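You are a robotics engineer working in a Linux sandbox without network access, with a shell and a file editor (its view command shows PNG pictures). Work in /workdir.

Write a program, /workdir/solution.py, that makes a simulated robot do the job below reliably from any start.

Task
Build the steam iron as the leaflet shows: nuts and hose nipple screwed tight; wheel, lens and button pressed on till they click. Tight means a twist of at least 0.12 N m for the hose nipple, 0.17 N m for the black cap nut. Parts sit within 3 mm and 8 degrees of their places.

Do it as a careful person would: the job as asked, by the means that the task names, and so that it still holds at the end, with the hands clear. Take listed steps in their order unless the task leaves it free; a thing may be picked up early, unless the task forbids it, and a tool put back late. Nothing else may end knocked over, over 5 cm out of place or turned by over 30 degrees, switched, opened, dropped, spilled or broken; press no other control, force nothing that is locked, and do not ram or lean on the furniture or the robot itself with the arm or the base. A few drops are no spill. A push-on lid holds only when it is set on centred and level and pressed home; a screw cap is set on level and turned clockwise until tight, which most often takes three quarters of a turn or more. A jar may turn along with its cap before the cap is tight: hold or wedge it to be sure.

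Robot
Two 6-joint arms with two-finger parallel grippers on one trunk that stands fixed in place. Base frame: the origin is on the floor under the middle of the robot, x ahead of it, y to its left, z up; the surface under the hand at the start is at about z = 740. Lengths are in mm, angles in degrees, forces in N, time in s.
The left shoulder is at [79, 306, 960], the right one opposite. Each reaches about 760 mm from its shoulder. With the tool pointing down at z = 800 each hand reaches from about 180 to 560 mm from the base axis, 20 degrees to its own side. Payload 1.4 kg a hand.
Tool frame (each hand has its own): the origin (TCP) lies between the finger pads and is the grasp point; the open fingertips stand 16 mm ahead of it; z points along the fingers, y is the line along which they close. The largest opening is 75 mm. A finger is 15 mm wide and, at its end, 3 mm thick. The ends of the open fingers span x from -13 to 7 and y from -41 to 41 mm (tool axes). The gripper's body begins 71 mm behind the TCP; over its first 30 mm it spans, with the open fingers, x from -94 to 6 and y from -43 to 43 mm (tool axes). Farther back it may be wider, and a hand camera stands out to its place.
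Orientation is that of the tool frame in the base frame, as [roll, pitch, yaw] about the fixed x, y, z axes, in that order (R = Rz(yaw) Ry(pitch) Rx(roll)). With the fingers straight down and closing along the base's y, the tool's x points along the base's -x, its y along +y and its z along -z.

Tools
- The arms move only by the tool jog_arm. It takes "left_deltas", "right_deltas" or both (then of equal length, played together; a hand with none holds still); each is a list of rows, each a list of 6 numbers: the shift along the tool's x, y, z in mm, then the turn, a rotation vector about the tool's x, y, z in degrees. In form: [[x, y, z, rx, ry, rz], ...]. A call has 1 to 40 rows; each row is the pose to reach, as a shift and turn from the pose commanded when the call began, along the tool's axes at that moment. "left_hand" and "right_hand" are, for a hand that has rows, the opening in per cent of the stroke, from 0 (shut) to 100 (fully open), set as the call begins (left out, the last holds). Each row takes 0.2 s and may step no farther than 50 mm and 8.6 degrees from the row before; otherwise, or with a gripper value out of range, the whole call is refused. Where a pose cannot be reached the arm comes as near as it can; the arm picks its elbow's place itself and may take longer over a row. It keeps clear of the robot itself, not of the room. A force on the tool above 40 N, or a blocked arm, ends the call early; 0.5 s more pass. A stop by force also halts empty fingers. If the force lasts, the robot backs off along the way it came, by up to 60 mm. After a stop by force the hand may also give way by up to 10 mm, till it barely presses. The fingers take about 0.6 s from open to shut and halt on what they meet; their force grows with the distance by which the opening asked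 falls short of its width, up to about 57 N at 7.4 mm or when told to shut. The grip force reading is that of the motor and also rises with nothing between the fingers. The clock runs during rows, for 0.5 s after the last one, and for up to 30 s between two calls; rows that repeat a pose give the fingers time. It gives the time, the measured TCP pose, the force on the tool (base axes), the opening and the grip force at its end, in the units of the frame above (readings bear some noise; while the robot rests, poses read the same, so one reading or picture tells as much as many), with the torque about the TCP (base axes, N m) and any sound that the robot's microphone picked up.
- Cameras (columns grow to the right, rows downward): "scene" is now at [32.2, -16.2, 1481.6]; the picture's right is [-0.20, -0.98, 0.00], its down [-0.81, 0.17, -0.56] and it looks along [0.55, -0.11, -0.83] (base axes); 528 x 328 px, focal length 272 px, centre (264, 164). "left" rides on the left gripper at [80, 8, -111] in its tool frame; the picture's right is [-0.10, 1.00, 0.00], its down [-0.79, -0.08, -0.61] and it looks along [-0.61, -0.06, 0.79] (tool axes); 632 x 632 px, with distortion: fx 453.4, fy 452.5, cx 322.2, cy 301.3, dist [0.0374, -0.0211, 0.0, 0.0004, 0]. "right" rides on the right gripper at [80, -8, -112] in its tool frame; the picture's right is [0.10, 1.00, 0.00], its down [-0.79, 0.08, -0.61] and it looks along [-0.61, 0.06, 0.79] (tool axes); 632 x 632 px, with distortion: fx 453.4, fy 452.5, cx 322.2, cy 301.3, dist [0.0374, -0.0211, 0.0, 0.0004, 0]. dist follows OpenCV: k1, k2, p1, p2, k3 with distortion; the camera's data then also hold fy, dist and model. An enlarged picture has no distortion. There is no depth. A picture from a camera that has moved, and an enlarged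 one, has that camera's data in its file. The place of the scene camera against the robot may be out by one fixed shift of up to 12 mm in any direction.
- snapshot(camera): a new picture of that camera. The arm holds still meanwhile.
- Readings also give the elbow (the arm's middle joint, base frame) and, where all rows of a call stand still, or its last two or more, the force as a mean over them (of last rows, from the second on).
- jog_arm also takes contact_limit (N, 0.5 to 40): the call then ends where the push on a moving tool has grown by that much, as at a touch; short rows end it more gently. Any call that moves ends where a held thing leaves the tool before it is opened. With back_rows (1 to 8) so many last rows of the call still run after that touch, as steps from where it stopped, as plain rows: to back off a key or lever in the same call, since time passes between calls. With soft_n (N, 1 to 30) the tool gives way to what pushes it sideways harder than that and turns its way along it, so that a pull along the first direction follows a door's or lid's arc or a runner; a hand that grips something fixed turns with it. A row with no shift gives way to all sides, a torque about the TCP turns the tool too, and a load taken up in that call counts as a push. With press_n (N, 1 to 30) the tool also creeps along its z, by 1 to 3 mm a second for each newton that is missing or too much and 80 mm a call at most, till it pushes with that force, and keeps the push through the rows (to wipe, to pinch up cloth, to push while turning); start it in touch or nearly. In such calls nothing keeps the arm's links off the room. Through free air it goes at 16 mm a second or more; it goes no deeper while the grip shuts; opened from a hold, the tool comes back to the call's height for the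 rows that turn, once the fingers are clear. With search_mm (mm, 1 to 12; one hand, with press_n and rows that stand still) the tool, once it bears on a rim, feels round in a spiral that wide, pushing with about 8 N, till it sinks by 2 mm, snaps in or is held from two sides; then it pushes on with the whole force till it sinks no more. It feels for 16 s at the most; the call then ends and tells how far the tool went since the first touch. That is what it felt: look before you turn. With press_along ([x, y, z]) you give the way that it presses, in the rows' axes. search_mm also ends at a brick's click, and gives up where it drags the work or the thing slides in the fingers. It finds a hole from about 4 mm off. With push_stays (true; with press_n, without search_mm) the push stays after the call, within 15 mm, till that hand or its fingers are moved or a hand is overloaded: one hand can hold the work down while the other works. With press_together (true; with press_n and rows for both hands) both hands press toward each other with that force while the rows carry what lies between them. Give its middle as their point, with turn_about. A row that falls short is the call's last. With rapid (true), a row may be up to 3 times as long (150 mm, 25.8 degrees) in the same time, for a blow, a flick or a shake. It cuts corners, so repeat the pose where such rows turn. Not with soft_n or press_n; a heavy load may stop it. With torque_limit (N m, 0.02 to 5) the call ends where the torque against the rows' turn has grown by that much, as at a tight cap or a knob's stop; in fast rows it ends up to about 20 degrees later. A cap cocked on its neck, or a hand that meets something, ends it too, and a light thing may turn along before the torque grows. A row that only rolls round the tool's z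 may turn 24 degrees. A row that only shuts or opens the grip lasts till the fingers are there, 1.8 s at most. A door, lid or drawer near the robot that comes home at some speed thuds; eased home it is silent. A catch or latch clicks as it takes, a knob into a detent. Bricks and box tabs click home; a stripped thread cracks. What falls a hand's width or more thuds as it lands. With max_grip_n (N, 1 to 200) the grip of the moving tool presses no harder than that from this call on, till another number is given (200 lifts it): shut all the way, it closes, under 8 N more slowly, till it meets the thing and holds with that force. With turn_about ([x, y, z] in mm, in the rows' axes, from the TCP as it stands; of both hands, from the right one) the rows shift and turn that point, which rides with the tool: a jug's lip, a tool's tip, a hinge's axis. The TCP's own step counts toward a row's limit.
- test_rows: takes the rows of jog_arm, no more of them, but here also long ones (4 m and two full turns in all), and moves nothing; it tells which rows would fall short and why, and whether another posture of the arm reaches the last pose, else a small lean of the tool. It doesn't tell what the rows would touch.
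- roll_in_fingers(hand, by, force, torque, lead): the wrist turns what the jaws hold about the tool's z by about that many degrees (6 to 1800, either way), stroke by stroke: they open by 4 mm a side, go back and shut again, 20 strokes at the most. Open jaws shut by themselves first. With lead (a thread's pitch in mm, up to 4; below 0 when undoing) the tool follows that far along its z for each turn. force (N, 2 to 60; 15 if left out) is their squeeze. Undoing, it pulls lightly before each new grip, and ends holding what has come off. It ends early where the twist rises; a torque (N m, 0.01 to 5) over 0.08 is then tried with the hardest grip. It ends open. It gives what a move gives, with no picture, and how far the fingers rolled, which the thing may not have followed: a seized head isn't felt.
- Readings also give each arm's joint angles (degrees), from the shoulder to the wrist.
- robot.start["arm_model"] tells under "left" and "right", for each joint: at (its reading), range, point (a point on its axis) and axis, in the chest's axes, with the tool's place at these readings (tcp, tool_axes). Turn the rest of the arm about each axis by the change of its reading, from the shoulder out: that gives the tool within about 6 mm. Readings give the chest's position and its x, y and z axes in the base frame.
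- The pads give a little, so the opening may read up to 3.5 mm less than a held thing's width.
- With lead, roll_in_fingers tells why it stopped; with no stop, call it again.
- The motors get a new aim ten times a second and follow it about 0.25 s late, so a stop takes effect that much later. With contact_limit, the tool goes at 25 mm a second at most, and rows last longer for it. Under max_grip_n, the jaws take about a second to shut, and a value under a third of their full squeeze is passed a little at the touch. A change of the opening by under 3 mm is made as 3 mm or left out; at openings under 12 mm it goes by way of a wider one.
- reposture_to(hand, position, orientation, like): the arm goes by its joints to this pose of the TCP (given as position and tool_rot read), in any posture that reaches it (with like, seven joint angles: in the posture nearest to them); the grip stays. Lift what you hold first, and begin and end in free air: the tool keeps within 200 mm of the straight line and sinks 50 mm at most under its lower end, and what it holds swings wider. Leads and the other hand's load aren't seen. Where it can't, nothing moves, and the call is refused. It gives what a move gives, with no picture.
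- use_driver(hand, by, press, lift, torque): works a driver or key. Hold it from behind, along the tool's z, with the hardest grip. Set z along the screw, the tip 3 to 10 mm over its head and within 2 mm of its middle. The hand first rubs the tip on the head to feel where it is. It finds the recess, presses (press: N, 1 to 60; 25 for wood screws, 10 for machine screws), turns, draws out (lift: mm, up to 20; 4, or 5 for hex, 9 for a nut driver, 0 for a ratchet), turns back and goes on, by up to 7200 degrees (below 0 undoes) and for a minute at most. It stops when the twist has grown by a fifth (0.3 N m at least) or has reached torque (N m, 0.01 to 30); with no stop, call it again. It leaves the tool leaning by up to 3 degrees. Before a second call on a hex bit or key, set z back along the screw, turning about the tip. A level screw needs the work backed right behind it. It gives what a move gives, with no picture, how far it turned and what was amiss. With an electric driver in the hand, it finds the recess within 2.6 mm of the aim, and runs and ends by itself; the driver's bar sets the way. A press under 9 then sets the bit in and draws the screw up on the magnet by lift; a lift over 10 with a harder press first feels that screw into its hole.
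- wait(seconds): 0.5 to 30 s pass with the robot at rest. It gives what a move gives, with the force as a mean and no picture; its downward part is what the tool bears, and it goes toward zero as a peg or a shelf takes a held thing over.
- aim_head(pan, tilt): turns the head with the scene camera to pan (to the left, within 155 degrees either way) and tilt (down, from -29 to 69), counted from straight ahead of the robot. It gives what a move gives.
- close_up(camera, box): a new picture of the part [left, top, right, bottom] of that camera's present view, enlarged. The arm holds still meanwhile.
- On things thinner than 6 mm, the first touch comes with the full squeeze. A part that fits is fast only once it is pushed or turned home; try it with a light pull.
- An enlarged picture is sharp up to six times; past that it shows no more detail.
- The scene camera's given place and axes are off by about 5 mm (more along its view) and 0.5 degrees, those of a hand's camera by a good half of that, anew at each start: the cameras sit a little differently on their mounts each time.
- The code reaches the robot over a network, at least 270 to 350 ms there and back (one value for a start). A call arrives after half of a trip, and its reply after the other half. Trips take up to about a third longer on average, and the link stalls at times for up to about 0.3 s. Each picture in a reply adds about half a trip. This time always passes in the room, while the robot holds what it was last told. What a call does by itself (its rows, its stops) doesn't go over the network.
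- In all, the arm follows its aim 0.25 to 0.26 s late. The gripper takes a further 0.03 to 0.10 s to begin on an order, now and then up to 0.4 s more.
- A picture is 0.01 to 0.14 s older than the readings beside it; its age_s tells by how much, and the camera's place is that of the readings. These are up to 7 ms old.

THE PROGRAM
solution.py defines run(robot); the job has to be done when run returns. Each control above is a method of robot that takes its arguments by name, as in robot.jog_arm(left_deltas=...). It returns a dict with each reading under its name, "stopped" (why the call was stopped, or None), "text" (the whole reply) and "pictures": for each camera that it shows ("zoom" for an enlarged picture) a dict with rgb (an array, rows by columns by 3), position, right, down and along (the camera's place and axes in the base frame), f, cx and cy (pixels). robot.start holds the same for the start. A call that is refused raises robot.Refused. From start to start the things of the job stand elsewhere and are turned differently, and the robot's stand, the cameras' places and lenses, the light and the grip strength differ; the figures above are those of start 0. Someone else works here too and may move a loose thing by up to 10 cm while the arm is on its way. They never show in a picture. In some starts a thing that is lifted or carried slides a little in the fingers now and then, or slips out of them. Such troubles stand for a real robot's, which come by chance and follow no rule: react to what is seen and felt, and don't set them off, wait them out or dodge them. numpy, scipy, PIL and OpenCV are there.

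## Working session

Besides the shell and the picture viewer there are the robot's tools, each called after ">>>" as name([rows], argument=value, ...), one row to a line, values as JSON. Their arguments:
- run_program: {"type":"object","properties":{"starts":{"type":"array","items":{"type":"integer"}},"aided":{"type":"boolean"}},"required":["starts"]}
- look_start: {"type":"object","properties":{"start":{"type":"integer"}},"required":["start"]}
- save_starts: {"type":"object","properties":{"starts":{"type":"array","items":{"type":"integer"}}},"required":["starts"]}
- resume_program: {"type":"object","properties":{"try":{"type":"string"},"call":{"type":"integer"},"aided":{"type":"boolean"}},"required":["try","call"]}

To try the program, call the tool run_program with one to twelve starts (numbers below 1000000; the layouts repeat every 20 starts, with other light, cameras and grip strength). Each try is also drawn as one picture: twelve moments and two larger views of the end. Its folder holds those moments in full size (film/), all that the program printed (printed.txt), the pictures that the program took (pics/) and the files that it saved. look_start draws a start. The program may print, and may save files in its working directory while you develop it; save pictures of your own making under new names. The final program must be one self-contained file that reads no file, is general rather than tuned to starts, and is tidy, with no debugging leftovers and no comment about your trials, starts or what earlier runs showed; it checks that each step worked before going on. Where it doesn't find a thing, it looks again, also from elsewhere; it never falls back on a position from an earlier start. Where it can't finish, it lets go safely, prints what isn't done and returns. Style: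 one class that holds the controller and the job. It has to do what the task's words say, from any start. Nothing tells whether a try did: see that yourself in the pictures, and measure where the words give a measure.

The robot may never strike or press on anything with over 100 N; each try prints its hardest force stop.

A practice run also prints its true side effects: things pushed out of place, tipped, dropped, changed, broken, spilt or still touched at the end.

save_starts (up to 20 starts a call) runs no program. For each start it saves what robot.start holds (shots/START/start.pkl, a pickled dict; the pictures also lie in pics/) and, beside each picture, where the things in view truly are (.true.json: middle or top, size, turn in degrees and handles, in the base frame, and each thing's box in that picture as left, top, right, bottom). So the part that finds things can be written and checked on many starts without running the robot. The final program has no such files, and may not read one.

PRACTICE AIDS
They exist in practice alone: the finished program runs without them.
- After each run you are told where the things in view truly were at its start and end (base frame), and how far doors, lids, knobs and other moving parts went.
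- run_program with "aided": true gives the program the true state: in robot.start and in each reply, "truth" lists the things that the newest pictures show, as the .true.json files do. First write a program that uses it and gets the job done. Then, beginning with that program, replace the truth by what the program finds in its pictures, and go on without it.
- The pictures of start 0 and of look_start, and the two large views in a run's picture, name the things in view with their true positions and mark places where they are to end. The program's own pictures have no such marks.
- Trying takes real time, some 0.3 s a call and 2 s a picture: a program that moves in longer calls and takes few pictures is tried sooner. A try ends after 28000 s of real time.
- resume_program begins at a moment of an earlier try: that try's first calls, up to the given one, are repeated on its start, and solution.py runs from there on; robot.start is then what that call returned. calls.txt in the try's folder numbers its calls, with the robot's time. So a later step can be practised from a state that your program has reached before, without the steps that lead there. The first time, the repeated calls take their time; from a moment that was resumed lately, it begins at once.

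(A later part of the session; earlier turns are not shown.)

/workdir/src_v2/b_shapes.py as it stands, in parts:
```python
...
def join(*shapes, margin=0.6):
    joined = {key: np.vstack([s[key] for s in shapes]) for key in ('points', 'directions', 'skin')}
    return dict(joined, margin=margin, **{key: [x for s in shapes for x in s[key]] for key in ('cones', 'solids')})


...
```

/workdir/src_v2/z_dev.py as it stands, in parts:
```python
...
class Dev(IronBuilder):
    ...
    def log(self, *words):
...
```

View /tmp/a.png

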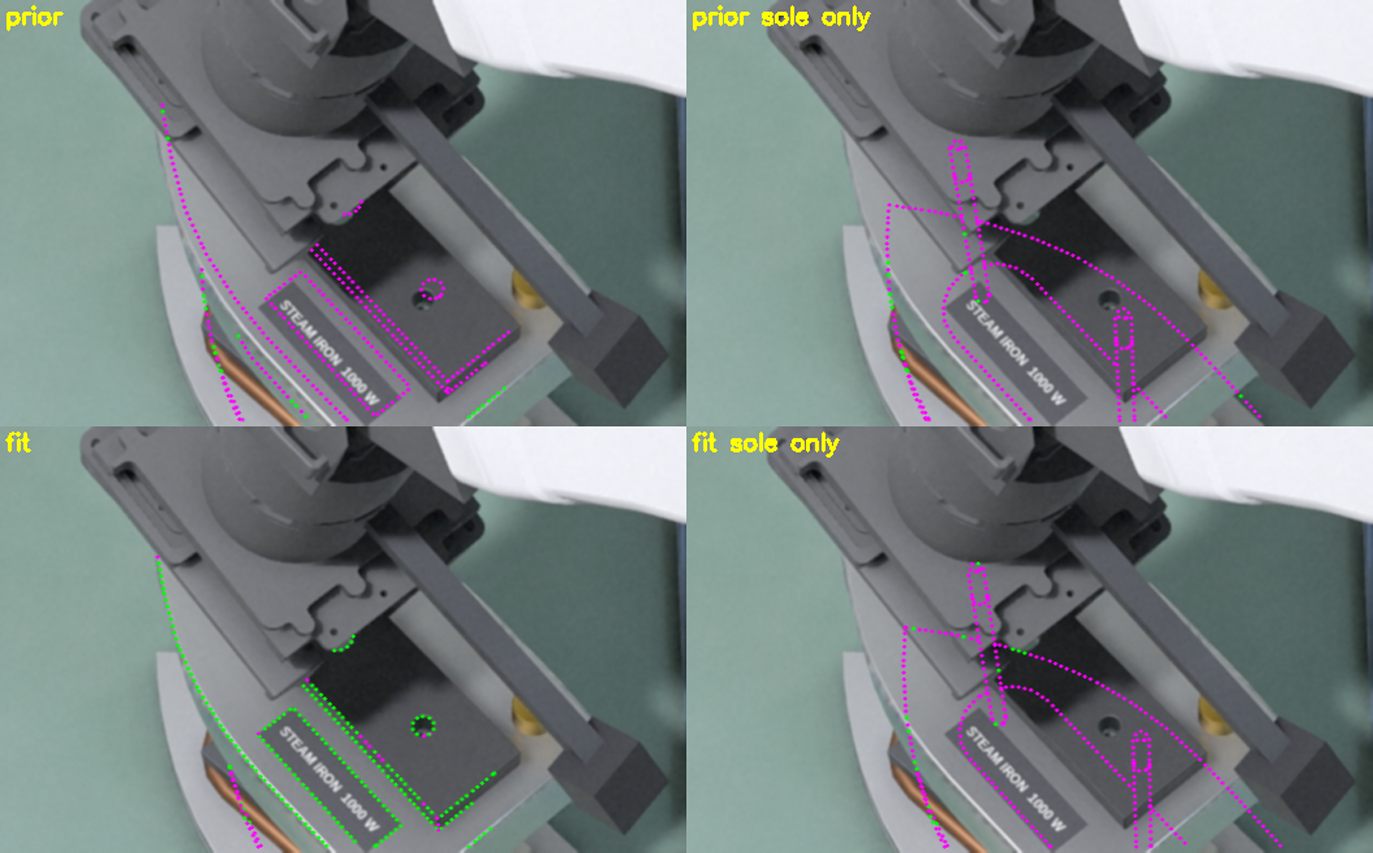

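```bash
cd /workdir && for s in 13; do grep -v 'survey [a-hj-z]\|load moved' runs/016_start$s/log.txt | cut -c1-230 | awk '/way cover/{f=1} f' | head -150; done
```

```text
 655.1 c339 way cover 6 inf left 0 0
 655.1 c339 stop 12.19 right 55 [ 540. -480.]
 667.0 c340    drive left 24 left deg [-0.23, 0.48, -0.07, 0.05, -0.02, -0.28] mm [ 2.77 -0.82 -2.22] F [3.2, 8.1, 2.4] w 22.20
 673.4 c341    drive right 27 left deg [-0.18, -1.27, 1.62, -0.86, 0.37, 0.21] mm [-0.59 -4.73  4.53] F [16.5, -2.3, -0.7] w 18.30
 673.4 c342   look 59 0.2s [0.76] right hand moved [ 0.6  -0.21 -2.36  0.67 -0.35  0.12] cove0:0.76/552
 675.7 c343    drive right 3 left deg [0.05, -0.87, 0.19, -0.08, -0.87, -0.05] mm [1.44 3.5  7.41] F [16.6, -1.5, -1.3] w 18.30
 677.7 c344    drive right 5 left deg [0.0, -0.53, 0.56, 0.0, 0.14, -0.08] mm [-0.93 -0.41  1.58] F [8.1, -0.6, -1.8] w 18.30
 679.5 c345    drive right 4 left deg [0.05, -0.74, -0.03, -0.34, -0.77, 0.11] mm [3.4 3.5 8.1] F [-0.3, -0.4, 1.0] w 18.30
 681.5 c346    drive right 5 left deg [0.0, -0.19, -0.21, 0.64, -0.14, 0.0] mm [-1.61 -0.33  2.1 ] F [12.6, -1.2, -2.1] w 18.30
 683.5 c347    drive right 5 left deg [0.0, -0.42, 0.18, -0.31, 0.0, -0.27] mm [ 1.89 -0.72  3.  ] F [11.2, -0.2, -2.3] w 18.30
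 685.5 c348    drive right 5 left deg [0.0, -0.33, 1.86, -0.7, 0.2, 0.17] mm [-4.1   0.75 -6.56] F [14.1, -1.6, -0.6] w 18.30
 687.2 c349    drive right 3 left deg [0.0, 0.25, 0.05, 0.08, 0.03, 0.15] mm [-0.87  0.42 -2.57] F [-4.1, 1.0, 2.4] w 18.30
 689.2 c350    drive right 5 left deg [0.0, 0.27, -1.84, 0.77, -0.84, 0.03] mm [4.11 2.82 7.13] F [-14.8, 1.8, 0.2] w 18.30
 693.1 c352    text jog_arm stopped in row 7 (right hand): the held thing left the tool; the commanded pose is now the measured one
 694.2 c353    drive right 34 left deg [-19.16, -18.87, 61.08, -40.28, 27.04, 70.06] mm [-113.7  -168.89 -120.73] F [-4.2, 0.5, -1.7] w 0.00
 694.2 c353 SETBACK 6 the right arm was stopped: stopped in row 7 (right hand): the held thing left the tool; the commanded pose is now the measured one
 695.4 c354    drive right 1 left deg [0.0, 0.13, -0.34, 0.25, 0.0, 0.0] mm [-0.36  1.55  0.17] F [-2.4, 1.0, -1.8] w 0.00
 701.2 c356    drive right 18 left deg [0.13, 0.62, -0.14, 0.41, -0.63, -0.38] mm [ 2.95  2.17 -2.18] F [2.0, -6.8, 2.4] w 8.10
 702.5 c366 survey iron [(0.46, [376.0, 1.0], -89), (0.46, [376.0, 1.0], -89), (0.16, [615.0, -293.0], -92), (0.17, [378.0, -71.0], 91), (0.21, [376.0, -1.0], 77)]
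 702.5 c366 way cover 6 7.42 right 9 0
 717.4 c367    drive right 34 left deg [0.06, 0.6, -1.68, 0.55, 0.12, 0.12] mm [ 3.2  -1.83  2.09] F [-16.7, 1.0, -0.1] w 48.00
 717.4 c368   look 60 0.7s [0.79] right hand moved [-0.19  1.12  1.3   0.51 -0.01 -0.17] sole0:0.69/155 elem0:0.66/96 plat0:0.66/52 fuse0:0.48/22 ther0:0.58/44 spac0:0.66/13 spac0:0.61/18 cove0:0.79/351 hand0:0.67/103
 720.4 c369    drive right 4 left deg [0.46, -1.09, -0.4, 0.33, 0.09, 0.26] mm [ 1.98  5.53 11.74] F [4.7, 0.3, 1.9] w 48.00
 722.6 c370    drive right 5 left deg [0.0, -0.05, -1.2, 0.59, -0.14, -0.18] mm [2.29 0.56 5.72] F [2.3, 0.4, -3.6] w 48.00
 724.6 c371    drive right 5 left deg [0.0, -0.6, 0.39, -0.24, -0.27, 0.1] mm [0.95 0.49 3.4 ] F [13.2, -1.0, -2.0] w 48.00
 726.6 c372    drive right 5 left deg [-0.06, -0.1, -0.11, -0.33, -0.09, 0.14] mm [ 2.09 -1.67  2.06] F [1.3, -1.3, 5.7] w 48.00
 728.6 c373    drive right 5 left deg [0.0, 0.21, 0.44, -0.3, 0.0, 0.12] mm [-1.24  0.7  -4.14] F [14.3, -1.6, -0.6] w 48.00
 730.7 c374    drive right 5 left deg [0.0, -0.04, -0.07, 0.0, 0.0, 0.14] mm [0.18 0.1  1.13] F [-2.2, 0.0, 1.9] w 48.00
 738.4 c376    drive right 25 left deg [-0.13, -0.74, -0.07, -1.04, -0.79, -0.06] mm [2.4  3.43 7.16] F [8.5, 5.8, -1.3] w 37.40
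 738.4 c377   look 61 0.3s [0.66 0.75] right hand moved [ 1.05  1.44  1.61 -0.41  0.04 -0.3 ] sole0:0.66/23 cove0:0.75/516 whee0:0.74/58 lens0:0.62/24 butt0:0.74/23
 742.1 c378    drive right 9 left deg [0.2, -0.46, -0.89, 0.37, -0.36, -0.18] mm [-0.63  4.32  8.48] F [-9.3, -6.6, -5.9] w 37.40
 743.7 c379    drive right 3 left deg [0.0, -0.05, 0.12, -0.04, -0.45, 0.02] mm [-1.79  0.46 -0.51] F [6.6, 4.8, -2.2] w 37.40
 746.1 c380    drive right 7 left deg [-0.1, 0.11, -0.52, 0.48, 0.03, -0.06] mm [ 2.18 -1.53  1.59] F [1.0, -2.0, 0.7] w 37.40
 746.1 c383   look 62 0.8s [0.78] right hand moved [2.6  0.37 0.31 0.07 0.33 0.5 ] cove0:0.78/518 cove1:0.78/489 sole2:0.82/56 elem2:0.62/72 plat2:0.72/109 cove2:0.68/495
 746.1 c383 hover cover 3.95
 750.5 c384    drive right 5 left deg [0.0, -0.07, -0.07, -0.3, -0.39, -0.14] mm [0.76 2.24 1.8 ] F [3.8, 1.9, -5.8] w 37.40
 752.5 c385    drive right 5 left deg [0.0, -0.04, 0.0, -0.19, 0.31, 0.0] mm [ 0.97 -0.11  0.48] F [-1.5, 0.0, -3.7] w 37.40
 754.5 c386    drive right 5 left deg [0.0, -0.02, -0.02, 0.04, -0.1, 0.08] mm [-1.18  0.59  0.22] F [2.7, 3.7, -4.9] w 37.40
 756.5 c387    drive right 5 left deg [0.0, -0.04, -0.01, 0.05, 0.0, 0.23] mm [-0.88  0.23  0.59] F [0.9, -0.1, -2.9] w 37.40
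 758.5 c388    drive right 5 left deg [0.0, 0.0, -0.03, 0.05, 0.0, 0.11] mm [-0.54  0.12  0.31] F [0.5, 0.2, -3.1] w 37.40
 758.5 c391   look 63 0.7s [0.79] right hand moved [ 0.21 -0.16 -0.31  0.01 -0.09  0.08] cove0:0.79/516 cove1:0.77/489 sole2:0.82/55 elem2:0.62/67 plat2:0.71/108 cove2:0.68/502
 758.5 c391 hover cover 1.15
 762.8 c392    drive right 5 left deg [0.0, -0.09, 0.18, -0.04, 0.02, 0.2] mm [-0.17 -0.41 -0.17] F [-0.1, 0.4, -2.9] w 37.40
 764.8 c393    drive right 5 left deg [0.0, 0.0, -0.02, 0.0, 0.0, 0.29] mm [-0.23  0.34  0.11] F [-0.5, 0.7, -2.5] w 37.40
 766.8 c394    drive right 5 left deg [0.0, 0.0, 0.04, 0.0, 0.0, -0.33] mm [ 0.43 -0.12 -0.21] F [1.7, -0.3, -2.1] w 37.40
 768.9 c395    drive right 5 left deg [0.0, 0.0, -0.01, 0.0, 0.0, -0.1] mm [0.22 0.11 0.12] F [1.1, 1.9, -2.1] w 37.40
 770.9 c396    drive right 5 left deg [0.0, 0.0, 0.0, 0.0, 0.0, -0.12] mm [ 0.19  0.07 -0.05] F [0.6, 1.1, -2.1] w 37.40
 770.9 c399   look 64 0.8s [0.78] right hand moved [-0.31 -0.15 -0.31  0.04 -0.02 -0.03] cove0:0.78/518 cove1:0.77/490 sole2:0.81/54 elem2:0.55/63 plat2:0.75/105 cove2:0.69/505
 770.9 c399 hover cover 1.00
 775.2 c400    drive right 5 left deg [0.0, 0.01, 0.0, -0.01, 0.0, -0.04] mm [-0.11  0.56 -0.25] F [-0.5, 0.1, -2.7] w 37.40
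 775.2 c403   look 65 0.7s [0.77] right hand moved [ 0.04 -0.   -0.15  0.03  0.02 -0.03] cove0:0.77/518 cove1:0.76/491 sole2:0.83/54 elem2:0.61/76 plat2:0.73/105 cove2:0.70/503
 775.2 c403 hover cover 0.68
 779.8 c404    drive right 7 left deg [-0.15, 1.37, 0.77, -1.1, -0.38, -0.54] mm [  0.34  -1.79 -13.13] F [7.3, 4.2, 0.9] w 37.40
 779.8 c407   look 66 0.8s [0.78] right hand moved [ 0.44 -0.06  0.12 -0.01 -0.07  0.03] cove0:0.78/521 cove1:0.75/488 sole2:0.82/57 elem2:0.59/73 plat2:0.75/107 cove2:0.69/485
 779.8 c407 entered cover -1.17 [ 2.    0.84 13.09 -0.07 -0.91  0.11]
 783.3 c408    drive right 1 left deg [0.0, 0.0, -0.01, 0.03, 0.0, 0.0] mm [-0.42  0.04  0.28] F [1.4, 1.5, -2.9] w 37.40
 785.0 c409    drive right 3 left deg [0.13, 0.02, 0.03, -0.22, 0.03, 0.0] mm [-0.54  2.19 -0.03] F [3.5, 4.2, -4.3] w 37.40
 787.0 c410    drive right 5 left deg [0.0, -0.01, 0.0, 0.09, 0.35, -0.04] mm [ 0.07 -0.77 -0.24] F [0.4, 0.3, -2.9] w 37.40
 789.0 c411    drive right 5 left deg [0.0, -0.04, 0.01, 0.0, 0.22, 0.14] mm [-0.45  0.06  0.18] F [-0.2, 0.0, -3.5] w 37.40
 791.0 c412    drive right 5 left deg [0.0, 0.0, 0.0, 0.0, 0.07, 0.02] mm [-0.75  0.46  0.03] F [0.4, 0.9, -3.8] w 37.40
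 791.0 c415   look 67 0.7s [0.78] right hand moved [-0.01  0.07 -0.18 -0.01  0.05 -0.02] cove0:0.78/524 cove1:0.77/486 sole2:0.80/55 elem2:0.59/57 plat2:0.66/72 cove2:0.69/493
 791.0 c415 hover cover 0.46
 795.8 c416    drive right 7 left deg [0.1, 0.67, 1.35, -1.43, 0.22, -0.29] mm [ -1.87  -1.29 -10.56] F [0.7, 0.5, 8.3] w 37.40
 795.8 c419   look 68 0.8s [0.78] right hand moved [ 0.02  0.03  0.43  0.03 -0.06 -0.04] cove0:0.78/536 cove1:0.76/477 sole2:0.84/59 elem2:0.59/69 plat2:0.75/108 cove2:0.70/486
 795.8 c419 entered cover 0.12 [ 1.77  1.58 11.4  -0.41 -0.42 -0.34]
 799.3 c420    drive right 1 left deg [0.0, 0.14, 0.0, 0.0, 0.0, -0.03] mm [-0.44 -0.11 -1.46] F [1.6, -0.3, -1.3] w 37.40
 800.9 c421    drive right 3 left deg [0.15, 0.07, 0.21, 0.06, -0.11, -0.19] mm [-2.84  0.96 -1.91] F [7.0, 6.7, -2.7] w 37.40
 802.9 c422    drive right 5 left deg [0.0, -0.13, -0.12, -0.09, 0.23, 0.0] mm [1.36 1.03 2.08] F [-4.0, -1.8, -2.2] w 37.40
 805.0 c423    drive right 5 left deg [0.0, -0.34, 0.11, -0.17, 0.0, 0.2] mm [0.36 0.34 1.92] F [3.0, 2.6, -5.6] w 37.40
 807.0 c424    drive right 5 left deg [0.0, -0.07, 0.01, -0.34, -0.29, -0.05] mm [-0.3   1.31  0.73] F [4.3, 3.1, -4.1] w 37.40
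 809.0 c425    drive right 5 left deg [0.0, 0.0, -0.04, -0.06, -0.02, 0.0] mm [0.08 0.28 0.35] F [0.8, 1.0, -3.0] w 37.40
 809.0 c428   look 69 0.6s [0.77] right hand moved [-0.3   0.08 -0.65 -0.02  0.1   0.07] cove0:0.77/538 cove1:0.76/477 sole2:0.83/53 elem2:0.60/61 plat2:0.73/76 cove2:0.71/492
 809.0 c428 hover cover 1.03
 813.2 c429    drive right 5 left deg [0.0, 0.17, 0.0, 0.0, 0.0, -0.0] mm [-0.35 -0.37 -1.76] F [4.6, 3.1, -4.7] w 37.40
 813.2 c432   look 70 0.7s [0.77] right hand moved [ 0.13  0.05 -0.31  0.01  0.04  0.07] cove0:0.77/534 cove1:0.77/476 sole2:0.82/54 elem2:0.59/57 plat2:0.67/75 cove2:0.70/492
 813.2 c432 hover cover 0.40
 817.8 c433    drive right 7 left deg [0.08, 0.64, 0.83, -0.73, -0.03, -0.8] mm [-1.98 -0.81 -8.17] F [1.7, 0.5, 6.0] w 37.40
 817.8 c436   look 71 1.3s [0.77] right hand moved [ 0.07 -0.22  0.54 -0.05 -0.18 -0.13] cove0:0.75/569 cove1:0.77/463 sole2:0.82/61 elem2:0.60/77 plat2:0.76/105 cove2:0.70/467
 817.8 c436 entered cover 0.32 [ 2.06  1.04  9.36 -1.97 -0.64 -0.68]
 821.3 c437    drive right 1 left deg [0.0, 0.11, 0.0, 0.0, -0.01, -0.07] mm [-0.52  0.05 -1.16] F [-1.5, -0.3, -2.9] w 37.40
 827.2 c438    text jog_arm the right tool went since the first touch: [0.5, -0.2, -5.4] | stopped in row 10 (right hand): it sank and bears again, or is held from two sides; the commanded pose is now the measured one
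 830.2 c440    drive right 5 left deg [0.15, 0.46, 0.65, -0.18, -0.21, -0.55] mm [-4.45 -0.23 -7.04] F [4.4, 3.3, 3.6] w 37.40
 830.2 c443   look 72 0.8s [0.76] right hand moved [-0.13 -0.14 -0.1   0.02 -0.   -0.03] cove0:0.63/559 cove1:0.76/423 sole2:0.82/60 elem2:0.60/70 plat2:0.77/110 cove2:0.71/446
 830.2 c443 entered cover -0.14 [ 3.09  1.87  7.09 -4.29 -0.41 -0.48]
 833.8 c444    drive right 1 left deg [0.0, 0.01, 0.05, 0.0, 0.15, 0.01] mm [ 0.23 -0.76 -1.01] F [1.0, -0.9, -3.9] w 37.30
 835.8 c445    drive right 5 left deg [0.01, 0.08, 0.13, -0.47, -0.57, 0.12] mm [-1.62  2.26 -0.31] F [7.0, 5.4, -1.9] w 37.30
 837.8 c446    drive right 5 left deg [0.0, 0.0, -0.1, -0.53, -0.25, 0.0] mm [1.36 1.73 1.55] F [-0.7, -0.5, -3.0] w 37.30
 839.9 c447    drive right 5 left deg [0.0, -0.0, 0.06, 0.05, -0.23, 0.0] mm [-1.1  -0.31 -0.42] F [2.1, 1.7, -2.7] w 37.30
 841.9 c448    drive right 5 left deg [0.0, 0.0, 0.0, 0.01, 0.02, 0.19] mm [-0.44 -0.04 -0.08] F [-0.6, 0.0, -4.3] w 37.30
 841.9 c451   look 73 0.5s [0.79] right hand moved [ 0.06  0.21 -0.47 -0.03 -0.01  0.03] cove0:0.69/557 cove1:0.79/419 sole2:0.82/54 elem2:0.59/57 plat2:0.57/55 cove2:0.69/452
 841.9 c451 hover cover 0.55
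 846.4 c452    drive right 7 left deg [0.01, 0.87, 1.16, -1.44, -0.15, -0.09] mm [ -1.85  -0.87 -10.55] F [-0.5, -1.1, 7.8] w 37.40
 846.4 c455   look 74 0.6s [0.79] right hand moved [-0.01 -0.01  0.45  0.06 -0.06 -0.01] cove0:0.67/559 cove1:0.79/409 sole2:0.82/59 elem2:0.63/63 plat2:0.76/111 cove2:0.70/447
 846.4 c455 entered cover 0.46 [ 1.9   0.85 11.13 -0.35 -0.54 -0.33]
 849.7 c456    drive right 1 left deg [0.0, 0.11, -0.03, 0.07, 0.11, 0.0] mm [-0.63  0.1  -1.18] F [-1.5, -1.4, -3.0] w 37.30
 851.3 c457    drive right 3 left deg [0.1, -0.14, -0.17, -0.29, -0.4, -0.19] mm [-0.03  3.57  3.  ] F [2.2, 2.9, -5.6] w 37.30
 853.4 c458    drive right 5 left deg [0.0, 0.19, 0.07, -0.11, -0.35, 0.0] mm [-1.06  0.08 -1.95] F [6.1, 3.0, -4.3] w 37.30
 855.4 c459    drive right 5 left deg [0.0, 0.04, -0.07, 0.05, -0.04, 0.0] mm [-0.    0.03  0.18] F [-2.3, -2.0, 0.2] w 37.30
 855.4 c462   look 75 0.6s [0.78] right hand moved [-0.12  0.03 -0.5  -0.01  0.07  0.03] cove0:0.67/558 cove1:0.78/408 sole2:0.82/53 elem2:0.57/56 plat2:0.65/68 cove2:0.70/451
 855.4 c462 hover cover 0.58
 859.9 c463    drive right 7 left deg [0.06, 0.76, 1.12, -0.84, 0.17, -0.17] mm [ -2.73  -2.41 -10.84] F [1.6, 0.6, 8.8] w 37.40
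 859.9 c466   look 76 0.6s [0.78] right hand moved [ 0.03 -0.    0.64  0.01 -0.04 -0.06] cove0:0.69/567 cove1:0.78/399 sole2:0.79/58 elem2:0.61/57 plat2:0.71/117 cove2:0.71/440
 859.9 c466 entered cover 0.39 [ 2.91  2.32 11.59 -0.01 -0.6  -0.3 ]
 863.2 c467    drive right 1 left deg [0.0, 0.09, 0.04, 0.0, 0.0, -0.0] mm [-0.21 -0.51 -1.48] F [-2.1, -1.6, -3.9] w 37.30
 864.8 c468    drive right 3 left deg [-0.07, 0.31, 0.11, -0.28, 0.02, -0.01] mm [ 1.27 -0.25 -2.48] F [7.4, 5.5, -3.2] w 37.30
 866.9 c469    drive right 5 left deg [0.0, -0.3, 0.0, -0.09, 0.13, 0.08] mm [0.03 1.14 2.75] F [-4.1, -1.0, -1.2] w 37.30
 868.9 c470    drive right 5 left deg [0.0, 0.16, 0.0, -0.04, -0.01, -0.43] mm [ 0.26  0.27 -1.22] F [3.5, 3.1, -5.0] w 37.30
 870.9 c471    drive right 5 left deg [0.0, 0.25, 0.0, 0.11, -0.05, -0.02] mm [-1.55  0.22 -1.89] F [-1.8, -1.3, 0.1] w 37.30
 870.9 c474   look 77 1.2s [0.78] right hand moved [ 0.16 -0.18 -0.09 -0.04 -0.05 -0.  ] cove0:0.68/568 cove1:0.78/398 sole2:0.82/54 elem2:0.58/58 plat2:0.46/46 cove2:0.69/443
 870.9 c474 hover cover 0.95
 875.1 c475    drive right 5 left deg [0.0, 0.07, -0.22, 0.23, -0.21, -0.25] mm [ 0.58 -0.31  0.64] F [-2.2, -1.7, 0.4] w 37.30
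 875.1 c478   look 78 0.6s [0.78] right hand moved [-0.09  0.18 -0.03 -0.02 -0.01  0.06] cove0:0.68/566 cove1:0.78/399 sole2:0.82/55 elem2:0.59/57 plat2:0.68/74 cove2:0.70/445
 875.1 c478 hover cover 0.19
 879.6 c479    drive right 7 left deg [-0.03, 0.94, 1.05, -1.22, 0.27, -0.28] mm [ -1.72  -1.24 -11.23] F [-0.7, 0.6, 6.3] w 37.40
 879.6 c482   look 79 0.7s [0.77] right hand moved [ 0.04 -0.12  0.39  0.05 -0.01 -0.06] cove0:0.69/574 cove1:0.77/387 sole2:0.82/58 elem2:0.63/64 plat2:0.76/105 cove2:0.70/441
 879.6 c482 entered cover 0.26 [ 0.92  1.83 11.72  0.04 -0.2  -0.17]
 883.1 c483    drive right 1 left deg [0.0, 0.12, 0.0, 0.0, 0.12, 0.0] mm [ 0.4  -0.9  -1.59] F [2.0, 0.6, -2.1] w 37.30
 901.5 c484    text jog_arm the right tool went since the first touch: [-0.2, -0.7, -0.1]
 909.5 c486    drive right 29 left deg [-0.11, 1.14, 0.41, 1.88, 1.22, -0.18] mm [ -3.28  -9.31 -15.47] F [-7.5, -6.7, 1.7] w 37.30
 909.5 c489   look 80 0.7s [0.62] right hand moved [ 0.76 -1.14 -0.98 -1.18  0.07  0.91] cove0:0.13/556 cove1:0.18/403 sole2:0.81/53 elem2:0.63/64 plat2:0.46/41 cove2:0.62/417
 909.5 c489 entered cover -2.79 [ 5.63  8.17 12.95 -1.58 -1.58  3.38]
 912.9 c490    drive right 1 left deg [0.0, -0.01, 0.26, -0.06, 0.0, -0.03] mm [-0.35 -0.79 -1.14] F [0.7, 0.6, -2.2] w 37.30
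 912.9 c490 SETBACK 6 the cover did not go on
 921.1 c491    drive right 36 left deg [0.34, -0.12, -0.03, 2.7, 0.22, -0.12] mm [-0.25 11.71  2.75] F [1.1, 0.4, 0.6] w 37.30
 922.5 c501 survey iron [(0.41, [377.0, 1.0], -88), (0.41, [377.0, 2.0], -88), (0.17, [377.0, -70.0], 90), (0.2, [373.0, -1.0], 78), (0.36, [378.0, 2.0], -90)]
 939.1 c502    drive right 30 left deg [-0.41, -0.25, -0.23, -0.6, 0.52, 0.38] mm [ 1.16 -7.28  4.07] F [0.3, 0.4, 1.8] w 37.30
 939.1 c503   look 81 0.1s [0.14] right hand moved [0. 0. 0. 0. 0. 0.] cove0:0.14/561
 939.1 c503   look 82 0.4s [0.26] right hand moved [0. 0. 0. 0. 0. 0.] cove0:0.26/545
 941.7 c504    drive right 3 left deg [0.0, 0.03, -0.01, -0.9, 0.18, 0.15] mm [ 2.3  -1.45  1.76] F [-1.4, 1.7, -2.6] w 37.30
 944.3 c505    drive right 8 left deg [0.12, 0.31, 0.36, 0.87, 0.25, -0.07] mm [-4.98  3.9  -6.08] F [0.2, -0.7, 4.0] w 37.30
 945.5 c506    drive right 1 left deg [0.0, 0.02, 0.02, 0.0, 0.0, 0.0] mm [-0.03  0.3  -0.33] F [-0.9, 0.2, -1.7] w 37.30
 948.6 c508    drive right 4 left deg [0.0, 0.52, 0.13, -0.28, 0.0, -0.01] mm [-0.79  0.38 -3.68] F [0.8, 1.2, -5.2] w 49.30
 948.6 c509   look 83 0.2s [0.8] right hand moved [ 0.43 -0.22  0.67  0.51 -0.24  0.  ] cove0:0.80/290
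 948.6 c509 way cover 6 2.20 right 21 0
 955.2 c510    drive right 24 left deg [-0.1, -0.46, 0.21, 0.13, -0.29, 0.22] mm [-1.18 -0.13  2.44] F [-0.2, -0.4, 2.8] w 49.30
 955.2 c511   look 84 0.2s [0.82] right hand moved [ 0.86  0.53  0.81  0.49 -0.74  0.08] cove0:0.82/481 nipp0:0.68/101
 957.5 c512    drive right 3 left deg [-0.05, -0.24, -0.06, 0.34, 0.01, -0.09] mm [-0.71 -0.2   2.09] F [0.3, 0.1, 3.4] w 49.30
 959.5 c513    drive right 5 left deg [-0.05, -0.38, 0.38, -0.06, 0.01, -0.09] mm [-1.39 -0.01  1.34] F [0.4, -0.1, 4.0] w 49.30
 967.7 c515    drive right 27 left deg [-0.02, -0.56, -0.76, 0.3, 0.47, 0.02] mm [ 3.47 -0.26  6.91] F [4.2, 4.7, -1.9] w 37.70
 967.7 c516   look 85 0.6s [0.68 0.72] right hand moved [ 1.07  0.06 -0.85 -0.1  -0.24 -0.38] sole0:0.67/105 elem0:0.81/26 plat0:0.78/33 ther0:0.47/26 cove0:0.72/617 whee0:0.76/61 nut 0:0.74/37 lens0:0.13/23 butt0:0.68/23
 971.6 c517    drive right 9 left deg [0.24, -0.92, -0.38, -0.27, -0.19, 0.02] mm [-0.89  5.01  8.6 ] F [-10.7, -8.9, -7.5] w 37.70
 973.2 c518    drive right 3 left deg [0.0, -0.34, 0.09, 0.28, 0.29, 0.0] mm [-0.36 -2.51  1.7 ] F [6.9, 7.4, -0.6] w 37.70
 975.6 c519    drive right 7 left deg [-0.12, -0.43, 0.39, -0.17, -0.34, 0.02] mm [ 0.04 -1.39  1.36] F [10.3, 9.0, -0.3] w 37.70
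 975.6 c522   look 86 1.0s [0.78] right hand moved [ 1.04 -0.38 -0.32 -0.1   0.01  0.31] cove0:0.74/617 whee0:0.50/9 nut 0:0.63/24 cove1:0.78/653 whee1:0.70/14 nut 1:0.72/38 sole2:0.85/53 elem2:0.63/58 plat2:0.60/73 cove2:0.70/493
 975.6 c522 hover cover 2.68
 980.3 c523    drive right 5 left deg [0.0, -0.1, -0.24, 0.16, 0.09, 0.03] mm [ 0.47 -0.23  1.72] F [5.0, 4.9, -4.0] w 37.70
 980.3 c526   look 87 0.9s [0.78] right hand moved [ 0.16  0.21 -0.33  0.01  0.01  0.08] cove0:0.75/617 nut 0:0.64/16 cove1:0.78/652 whee1:0.83/9 nut 1:0.73/25 sole2:0.81/54 elem2:0.56/64 plat2:0.70/108 cove2:0.72/496
 980.3 c526 hover cover 0.82
 984.9 c527    drive right 5 left deg [0.0, 0.19, 0.05, 0.0, 0.0, 0.33] mm [-0.78 -0.22 -2.04] F [9.9, 7.8, -0.4] w 37.70
 986.9 c528    drive right 5 left deg [0.0, 0.1, 0.0, 0.01, 0.0, 0.0] mm [ 0.32  0.21 -0.45] F [-1.9, -0.7, -0.2] w 37.70
```

```bash
cd /workdir && cat > dev/stats.py <<'E'
import sys,glob,re,collections
for run in sys.argv[1:]:
    per=collections.defaultdict(list)
    for f in sorted(glob.glob(f'/workdir/runs/{int(run):03d}_start*/log.txt')):
        s=f.split('start')[1].split('/')[0]; cur=[]; last=None
        for l in open(f):
            w=l.split()
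            if len(w)>3 and w[2]=='entered':
                if w[3]!=last and cur: per[last].append(s+':'+','.join(cur)+'!'); cur=[]
                last=w[3]; cur.append('%.0f'%float(w[4]))
            if len(w)>3 and w[2]=='seated' and cur: per[last].append(s+':'+','.join(cur)); cur=[]
        if cur: per[last].append(s+':'+','.join(cur)+'!')
    for k,v in per.items(): print(k,' '.join(v))
E
python3 dev/stats.py 16; for s in 19; do grep -v 'survey [a-hj-z]\|drive' runs/016_start$s/log.txt | cut -c1-230 | awk '/way cover/{f=1} f' | head -90; done
```

```text
element 0:5 12:4 13:6 16:8 18:7 19:2,3 2:8 24:8 3:-9,-9,-7,-5,-7,-5,3 30:7 5:4 7:7
plate 0:7 12:1,10 13:11 16:10 18:14 19:15 2:13 24:11 30:14 5:11 7:12
fuse 0:-1,-1,0,6 12:3 13:5 16:6 18:4 19:4 2:7 24:1,5 30:2,6 5:5 7:3
thermostat 0:7 12:7 13:7 16:7 18:7 19:7 2:7 24:7 30:8 5:7 7:7
spacer 0:11 0:4,4,9 12:13 12:13 13:12 13:14 16:11 16:12 18:10 18:13 19:13 19:11 2:13 2:12 24:12 24:15 30:13 30:12 5:9 5:13 7:15 7:13
cover 0:-2,-2,17 12:11 13:-1,0,0,-0,0,0,0,-3,0,1,1,5! 16:16 18:12 19:12 2:-2,11 24:-2,7 30:19 5:-1,15 7:-3,-2,-3,-27,-8,-9,-8,-5,-5,-6,-12,-7,-5,-7!
wheel 0:5 12:5 16:4 18:4 19:-0,-1,-1,-3,-3,-3,-3,-3! 2:5 24:5 30:5 5:-0,-0,-0,5
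lens 0:4 12:5 16:4 18:5 2:6 24:5 30:5 5:2,3
nipple 0:4 12:5 16:5 18:5 2:5 24:5 30:5 5:5
post 0:12 0:14 12:10 12:11 16:14 16:12 18:10 18:14 2:13 2:12 24:6 24:10 30:15 30:4,15 5:1,9 5:11
handle 0:10 12:14 16:12 18:14 2:8 24:11 30:8 5:11
washer 0:11 0:11 12:10 12:8 16:11 16:10 18:9 18:11 2:7 2:2,11 24:11 24:10 30:10 30:8 5:5
nut 0:6 0:6 12:8 12:5 16:6 16:6 18:6 18:5 2:6 2:7 24:6 24:7 30:7 30:6
button 0:4 12:6 16:5 18:4 2:5 24:5 30:5
 444.2 c252 way cover 6 2.17 right 21 0
 459.3 c255   look 47 0.8s [0.78] right hand moved [ -4.31 -11.     0.57   2.54   1.14  -2.55] sole0:0.73/100 cove0:0.78/356 hand0:0.81/165 post0:0.75/43 elem0:0.63/94 plat0:0.69/30 spac0:0.70/17
 463.1 c257   look 48 0.5s [0.8] right hand moved [-0.24 -0.3  -0.33 -0.01  0.02  0.04] sole0:0.71/38 cove0:0.80/480 hand0:0.73/125 post0:0.88/11 elem0:0.73/44 plat0:0.58/9
 475.7 c262   look 49 0.4s [0.76 0.78] right hand moved [-9.35 -7.03 -9.15 -0.91 -0.46 -0.32] sole0:0.73/140 cove0:0.78/619 butt0:0.73/10 elem0:0.83/24 plat0:0.81/36 ther0:0.73/18
 475.7 c262      load moved [ 0.12  0.13 -0.25  0.07 -0.2  -0.  ]
 485.2 c269   look 50 0.7s [0.8] right hand moved [-0.05  0.39  1.39  0.05 -0.06 -0.16] cove0:0.78/618 butt0:0.66/10 cove1:0.80/624 butt1:0.77/16 sole2:0.84/108 cove2:0.77/407 elem2:0.76/61 plat2:0.73/89
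 485.2 c269      load moved [-0.3  -0.19  0.17 -0.06  0.38  0.07]
 485.2 c269 hover cover 1.42
 491.5 c274   look 51 0.7s [0.8] right hand moved [-0.4  -0.29  0.8  -0.13  0.01  0.06] cove0:0.78/618 butt0:0.83/10 cove1:0.80/623 butt1:0.82/15 sole2:0.85/107 cove2:0.77/408 elem2:0.83/55 plat2:0.74/88
 491.5 c274      load moved [-0.04 -0.01  0.01  0.    0.04  0.01]
 491.5 c274 hover cover 0.99
 504.0 c282   look 52 1.1s [0.8] right hand moved [-0.03  0.26  0.45 -0.05  0.01 -0.03] cove0:0.78/618 butt0:0.75/10 cove1:0.80/623 butt1:0.83/16 sole2:0.85/109 cove2:0.78/406 elem2:0.84/57 plat2:0.75/88
 504.0 c282      load moved [-0.    0.02  0.    0.01  0.02 -0.  ]
 504.0 c282 hover cover 0.39
 508.8 c286   look 53 0.9s [0.81] right hand moved [ 0.28 -0.24  0.38 -0.02 -0.03 -0.06] cove0:0.78/617 butt0:0.73/23 cove1:0.81/621 butt1:0.80/37 sole2:0.86/127 cove2:0.77/381 elem2:0.80/66 plat2:0.74/26
 508.8 c286      load moved [-0.04 -0.02  0.01  0.02  0.04  0.01]
 508.8 c286 entered cover 11.90 [ 0.35 -0.59 -0.01 -0.09  0.21  0.02]
 516.7 c287 seated cover 5.33 False
 521.6 c293   look 54 1.3s [0.81 0.83] right hand moved [ 0.89 -1.2  -1.61  0.34  0.17 -0.12] sole0:0.58/115 whee0:0.78/57 nut 0:0.76/18 lens0:0.70/22 butt0:0.74/22 ther0:0.82/24 cove0:0.80/294 sole1:0.73/195 whee1:0.75/97 nut 1:0
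 521.6 c293 check cover 6 -0.09 [0.2  1.69] False
 521.6 c293    truth [322.0, 58.0, 811.0] -105.00 element [14.6 -0.2] z[12.0, 37.0] t0 y-105.0 | plate [11.7 -1. ] z[23.0, 31.0] t0 y-105.0 | thermostat [11.7 -1. ] z[23.0, 68.0] t0 y-82.0 | fuse [-14.3  -0.7] z[23.0, 44.0] t1 y-1
 521.6 c293 way wheel 7 0.54 left 2 3
 536.2 c296   look 55 0.2s [0.64] left hand moved [-0.13  1.4   0.3  -0.48  0.42 -0.17] whee0:0.64/168 nut 0:0.76/103 nut 0:0.79/41 lens0:0.77/40 butt0:0.79/20
 551.8 c302   look 56 0.6s [0.75 0.67] left hand moved [-0.6  -1.17  0.02 -0.1  -0.04  0.25] sole0:0.72/46 hand0:0.74/113 whee0:0.67/157 post0:0.68/25 nipp0:0.46/53 ther0:0.70/24 cove0:0.76/302
 551.8 c302      load moved [ 0.26  0.55  0.47  0.17 -0.02  0.01]
 557.5 c307   look 57 1.1s [0.78 0.66] left hand moved [ 0.3   0.16  0.51  0.22 -0.04 -0.22] sole0:0.72/195 hand0:0.76/94 whee0:0.66/102 nipp0:0.44/33 cove0:0.78/278 sole1:0.74/245 whee1:0.65/214 cove1:0.84/221 sole2:0.80/198 cove
 557.5 c307      load moved [ 0.03  0.13  0.11  0.09 -0.11  0.  ]
 557.5 c307 hover wheel 1.21
 564.2 c312   look 58 1.9s [0.77 0.69] left hand moved [ 0.17 -0.03  0.27  0.01 -0.05 -0.07] sole0:0.72/195 hand0:0.74/94 whee0:0.69/102 nipp0:0.44/47 cove0:0.78/281 sole1:0.72/244 whee1:0.69/215 cove1:0.82/229 sole2:0.82/202 cove
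 564.2 c312      load moved [ 0.02  0.02  0.02  0.01 -0.02  0.  ]
 564.2 c312 hover wheel 0.24
 569.5 c316   look 59 3.1s [0.73 0.62] left hand moved [ 0.34  0.54  0.13 -0.05 -0.08  0.05] sole0:0.67/197 hand0:0.77/95 whee0:0.62/100 nipp0:0.30/40 cove0:0.74/286 sole1:0.71/211 whee1:0.62/215 cove1:0.22/156 sole2:0.82/211 cove
 569.5 c316      load moved [ 0.05  0.49  0.43  0.26  0.11 -0.  ]
 569.5 c316 entered wheel -0.32 [ 0.92  1.43  9.53  0.36 -0.06 -0.  ]
 583.9 c326   look 60 1.1s [0.77 0.67] left hand moved [-0.45 -0.05 -1.23  0.4  -0.02 -0.05] sole0:0.75/196 hand0:0.76/96 whee0:0.67/91 nipp0:0.53/52 cove0:0.78/281 sole1:0.75/217 whee1:0.64/191 cove1:0.78/164 sole2:0.82/206 cove2
 583.9 c326      load moved [ 0.04 -0.01 -0.02  0.11 -0.02  0.  ]
 583.9 c326 hover wheel 2.05
 596.2 c334   look 61 1.2s [0.75 0.64] left hand moved [ 0.17 -0.68 -1.87 -0.1   0.11 -0.08] sole0:0.64/207 hand0:0.79/59 whee0:0.64/149 post0:0.78/9 post0:0.68/23 nipp0:0.49/47 cove0:0.78/362 sole1:0.51/234 whee1:0.64/325 cove1:0
 596.2 c334      load moved [-0.04 -0.13 -0.12  0.06 -0.06  0.  ]
 596.2 c334 hover wheel 1.33
 608.8 c342   look 62 1.3s [0.72 0.66] left hand moved [ 0.54 -1.72 -3.12 -0.42  0.4   0.14] sole0:0.56/217 hand0:0.78/54 whee0:0.66/158 post0:0.68/19 post0:0.61/31 nipp0:0.51/34 cove0:0.75/371 sole1:0.62/219 whee1:0.64/351 cove1:
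 608.8 c342      load moved [ 0.03  0.06  0.    0.1  -0.07  0.  ]
 608.8 c342 hover wheel 1.66
 613.3 c346   look 63 1.2s [0.72 0.68] left hand moved [ 0.02 -0.29 -2.82 -0.32 -0.03 -0.03] sole0:0.55/212 hand0:0.72/78 whee0:0.68/145 post0:0.71/11 post0:0.74/23 nipp0:0.48/55 cove0:0.74/374 sole1:0.51/221 whee1:0.67/316 cove1:
 613.3 c346      load moved [-0.03 -0.09 -0.07 -0.05 -0.   -0.  ]
 613.3 c346 hover wheel 1.49
 621.3 c350   look 64 1.3s [0.74 0.6 ] left hand moved [ 0.27  0.39  5.75  0.15 -0.08  0.03] sole0:0.64/197 hand0:0.74/96 whee0:0.58/103 nipp0:0.42/46 cove0:0.73/281 sole1:0.60/220 whee1:0.60/230 cove1:0.75/167 sole2:0.79/220 cove
 621.3 c350      load moved [-0.01  0.16  0.16  0.1   0.11  0.  ]
 621.3 c350 entered wheel -0.53 [-1.65 -1.38  9.75  0.55 -0.09  0.61]
 633.1 c358   look 65 1.3s [0.74 0.68] left hand moved [-0.4   0.27 -3.    0.17 -0.06  0.03] sole0:0.62/199 hand0:0.75/96 whee0:0.68/95 nipp0:0.47/52 cove0:0.76/279 sole1:0.62/219 whee1:0.65/201 cove1:0.82/175 sole2:0.80/200 cove2
 633.1 c358      load moved [ 0.02  0.01 -0.01 -0.01 -0.    0.  ]
 633.1 c358 hover wheel 0.75
 638.2 c362   look 66 1.1s [0.74 0.6 ] left hand moved [ 0.24  0.03  4.07 -0.02 -0.17  0.02] sole0:0.66/198 hand0:0.76/95 whee0:0.60/106 nipp0:0.38/51 cove0:0.77/274 sole1:0.70/215 whee1:0.59/234 cove1:0.80/167 sole2:0.81/214 cove
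 638.2 c362      load moved [-0.    0.09  0.1   0.12  0.09  0.  ]
 638.2 c362 entered wheel -1.19 [-1.09  0.32 10.39  0.03 -0.01  0.02]
 660.5 c364    text jog_arm the left tool went since the first touch: [0.6, -0.4, -0.3]
 663.6 c369   look 67 1.3s [0.77 0.66] left hand moved [ 0.4   0.76  1.72  0.64 -0.29  0.23] sole0:0.74/191 hand0:0.73/95 whee0:0.66/87 nipp0:0.39/43 cove0:0.78/279 sole1:0.72/224 whee1:0.66/184 cove1:0.82/163 sole2:0.82/209 cove2
 663.6 c369      load moved [ 0.02 -0.01  0.02 -0.17  0.05 -0.  ]
 663.6 c369 entered wheel -2.52 [ 0.82 -0.65 11.71 -0.42 -0.58  0.09]
 679.1 c379   look 68 1.1s [0.76 0.67] left hand moved [-0.17  0.02 -1.23  0.18 -0.13 -0.2 ] sole0:0.68/207 hand0:0.71/77 whee0:0.67/135 post0:0.80/14 nipp0:0.46/55 cove0:0.81/342 sole1:0.60/230 whee1:0.67/288 cove1:0.80/245 sole2
 679.1 c379      load moved [-0.05 -0.15 -0.16 -0.1   0.01 -0.  ]
 679.1 c379 hover wheel 0.78
 686.4 c383   look 69 1.2s [0.77 0.64] left hand moved [-0.31 -0.43  1.54 -0.35 -0.06  0.15] sole0:0.74/200 hand0:0.73/94 whee0:0.64/104 nipp0:0.48/47 cove0:0.79/280 sole1:0.73/225 whee1:0.62/226 cove1:0.82/164 sole2:0.81/208 cove
 686.4 c383      load moved [-0.02  0.16  0.15  0.06  0.08 -0.  ]
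 686.4 c383 entered wheel -2.73 [-0.32 -0.29 11.92 -0.48 -0.15  0.08]
 701.7 c393   look 70 1.1s [0.75 0.65] left hand moved [ 0.14  0.08 -1.38  0.09  0.08 -0.26] sole0:0.74/195 hand0:0.75/95 whee0:0.65/92 nipp0:0.49/52 cove0:0.76/281 sole1:0.72/232 whee1:0.65/194 cove1:0.79/166 sole2:0.82/203 cove2
 701.7 c393      load moved [ 0.04 -0.01 -0.   -0.06 -0.02  0.  ]
 701.7 c393 hover wheel 1.57
 714.1 c401   look 71 1.2s [0.74 0.69] left hand moved [-0.23  0.31 -1.31 -0.04  0.27 -0.02] sole0:0.63/197 hand0:0.75/98 whee0:0.69/114 nipp0:0.47/53 cove0:0.74/338 sole1:0.54/246 whee1:0.67/240 cove1:0.80/243 sole2:0.82/194 cove
 714.1 c401      load moved [-0.01 -0.1  -0.11 -0.03 -0.1   0.  ]
 714.1 c401 hover wheel 0.63
 720.2 c405   look 72 1.1s [0.77 0.63] left hand moved [ 0.08  0.09  2.66 -0.13 -0.1   0.18] sole0:0.72/195 hand0:0.74/94 whee0:0.60/104 nipp0:0.38/45 cove0:0.77/281 sole1:0.74/230 whee1:0.63/227 cove1:0.81/163 sole2:0.82/210 cove
 720.2 c405      load moved [-0.    0.16  0.17  0.08  0.1   0.  ]
 720.2 c405 entered wheel -3.14 [-0.16  0.14 12.33 -0.21 -0.44  0.28]
 729.6 c412   look 73 1.1s [0.74 0.66] left hand moved [ 0.    0.12 -2.79  0.11  0.04 -0.21] sole0:0.66/194 hand0:0.76/96 whee0:0.66/98 nipp0:0.54/52 cove0:0.77/284 sole1:0.56/244 whee1:0.65/206 cove1:0.81/173 sole2:0.81/198 cove2
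 729.6 c412      load moved [ 0.02 -0.03 -0.03 -0.05 -0.01  0.  ]
 729.6 c412 hover wheel 0.90
 734.3 c416   look 74 1.2s [0.74 0.66] left hand moved [-0.39 -0.03 -0.38 -0.08  0.03  0.14] sole0:0.64/195 hand0:0.77/96 whee0:0.66/91 nipp0:0.52/52 cove0:0.75/285 sole1:0.55/238 whee1:0.64/192 cove1:0.82/173 sole2:0.80/201 cove2
 734.3 c416      load moved [-0.01 -0.02 -0.01 -0.02 -0.01  0.  ]
 734.3 c416 hover wheel 0.47
 739.5 c420   look 75 1.2s [0.77 0.62] left hand moved [ 0.22 -0.23  3.47 -0.15 -0.03  0.08] sole0:0.74/197 hand0:0.72/94 whee0:0.62/105 nipp0:0.46/47 cove0:0.78/281 sole1:0.74/233 whee1:0.60/229 cove1:0.81/163 sole2:0.81/211 cove
 739.5 c420      load moved [0.01 0.09 0.1  0.1  0.09 0.  ]
 739.5 c420 entered wheel -3.26 [-0.56 -0.13 12.45 -0.19 -0.11  0.19]
 761.5 c422    text jog_arm the left tool went since the first touch: [0.6, -0.1, -0.1]
 764.5 c427   look 76 1.0s [0.79 0.66] left hand moved [-0.12  0.81  0.07  0.3   0.09  0.01] sole0:0.72/192 hand0:0.74/94 whee0:0.66/90 nipp0:0.50/32 cove0:0.77/280 sole1:0.76/225 whee1:0.65/188 cove1:0.82/161 sole2:0.80/205 cove2
 764.5 c427      load moved [-0.01 -0.02  0.04 -0.53  0.17 -0.  ]
 764.5 c427 entered wheel -3.41 [ 1.58  0.11 12.57 -1.   -0.02  0.49]
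 768.3 c428 SETBACK 7 the wheel did not go on
 777.6 c439 survey iron [(0.0, [317.0, 43.0], -102), (0.16, [282.0, 464.0], -178), (0.24, [247.0, 463.0], -12), (0.2, [260.0, 478.0], -1), (0.11, [264.0, 480.0], -68)]
 777.6 c439 SETBACK 7 the iron was not found
```

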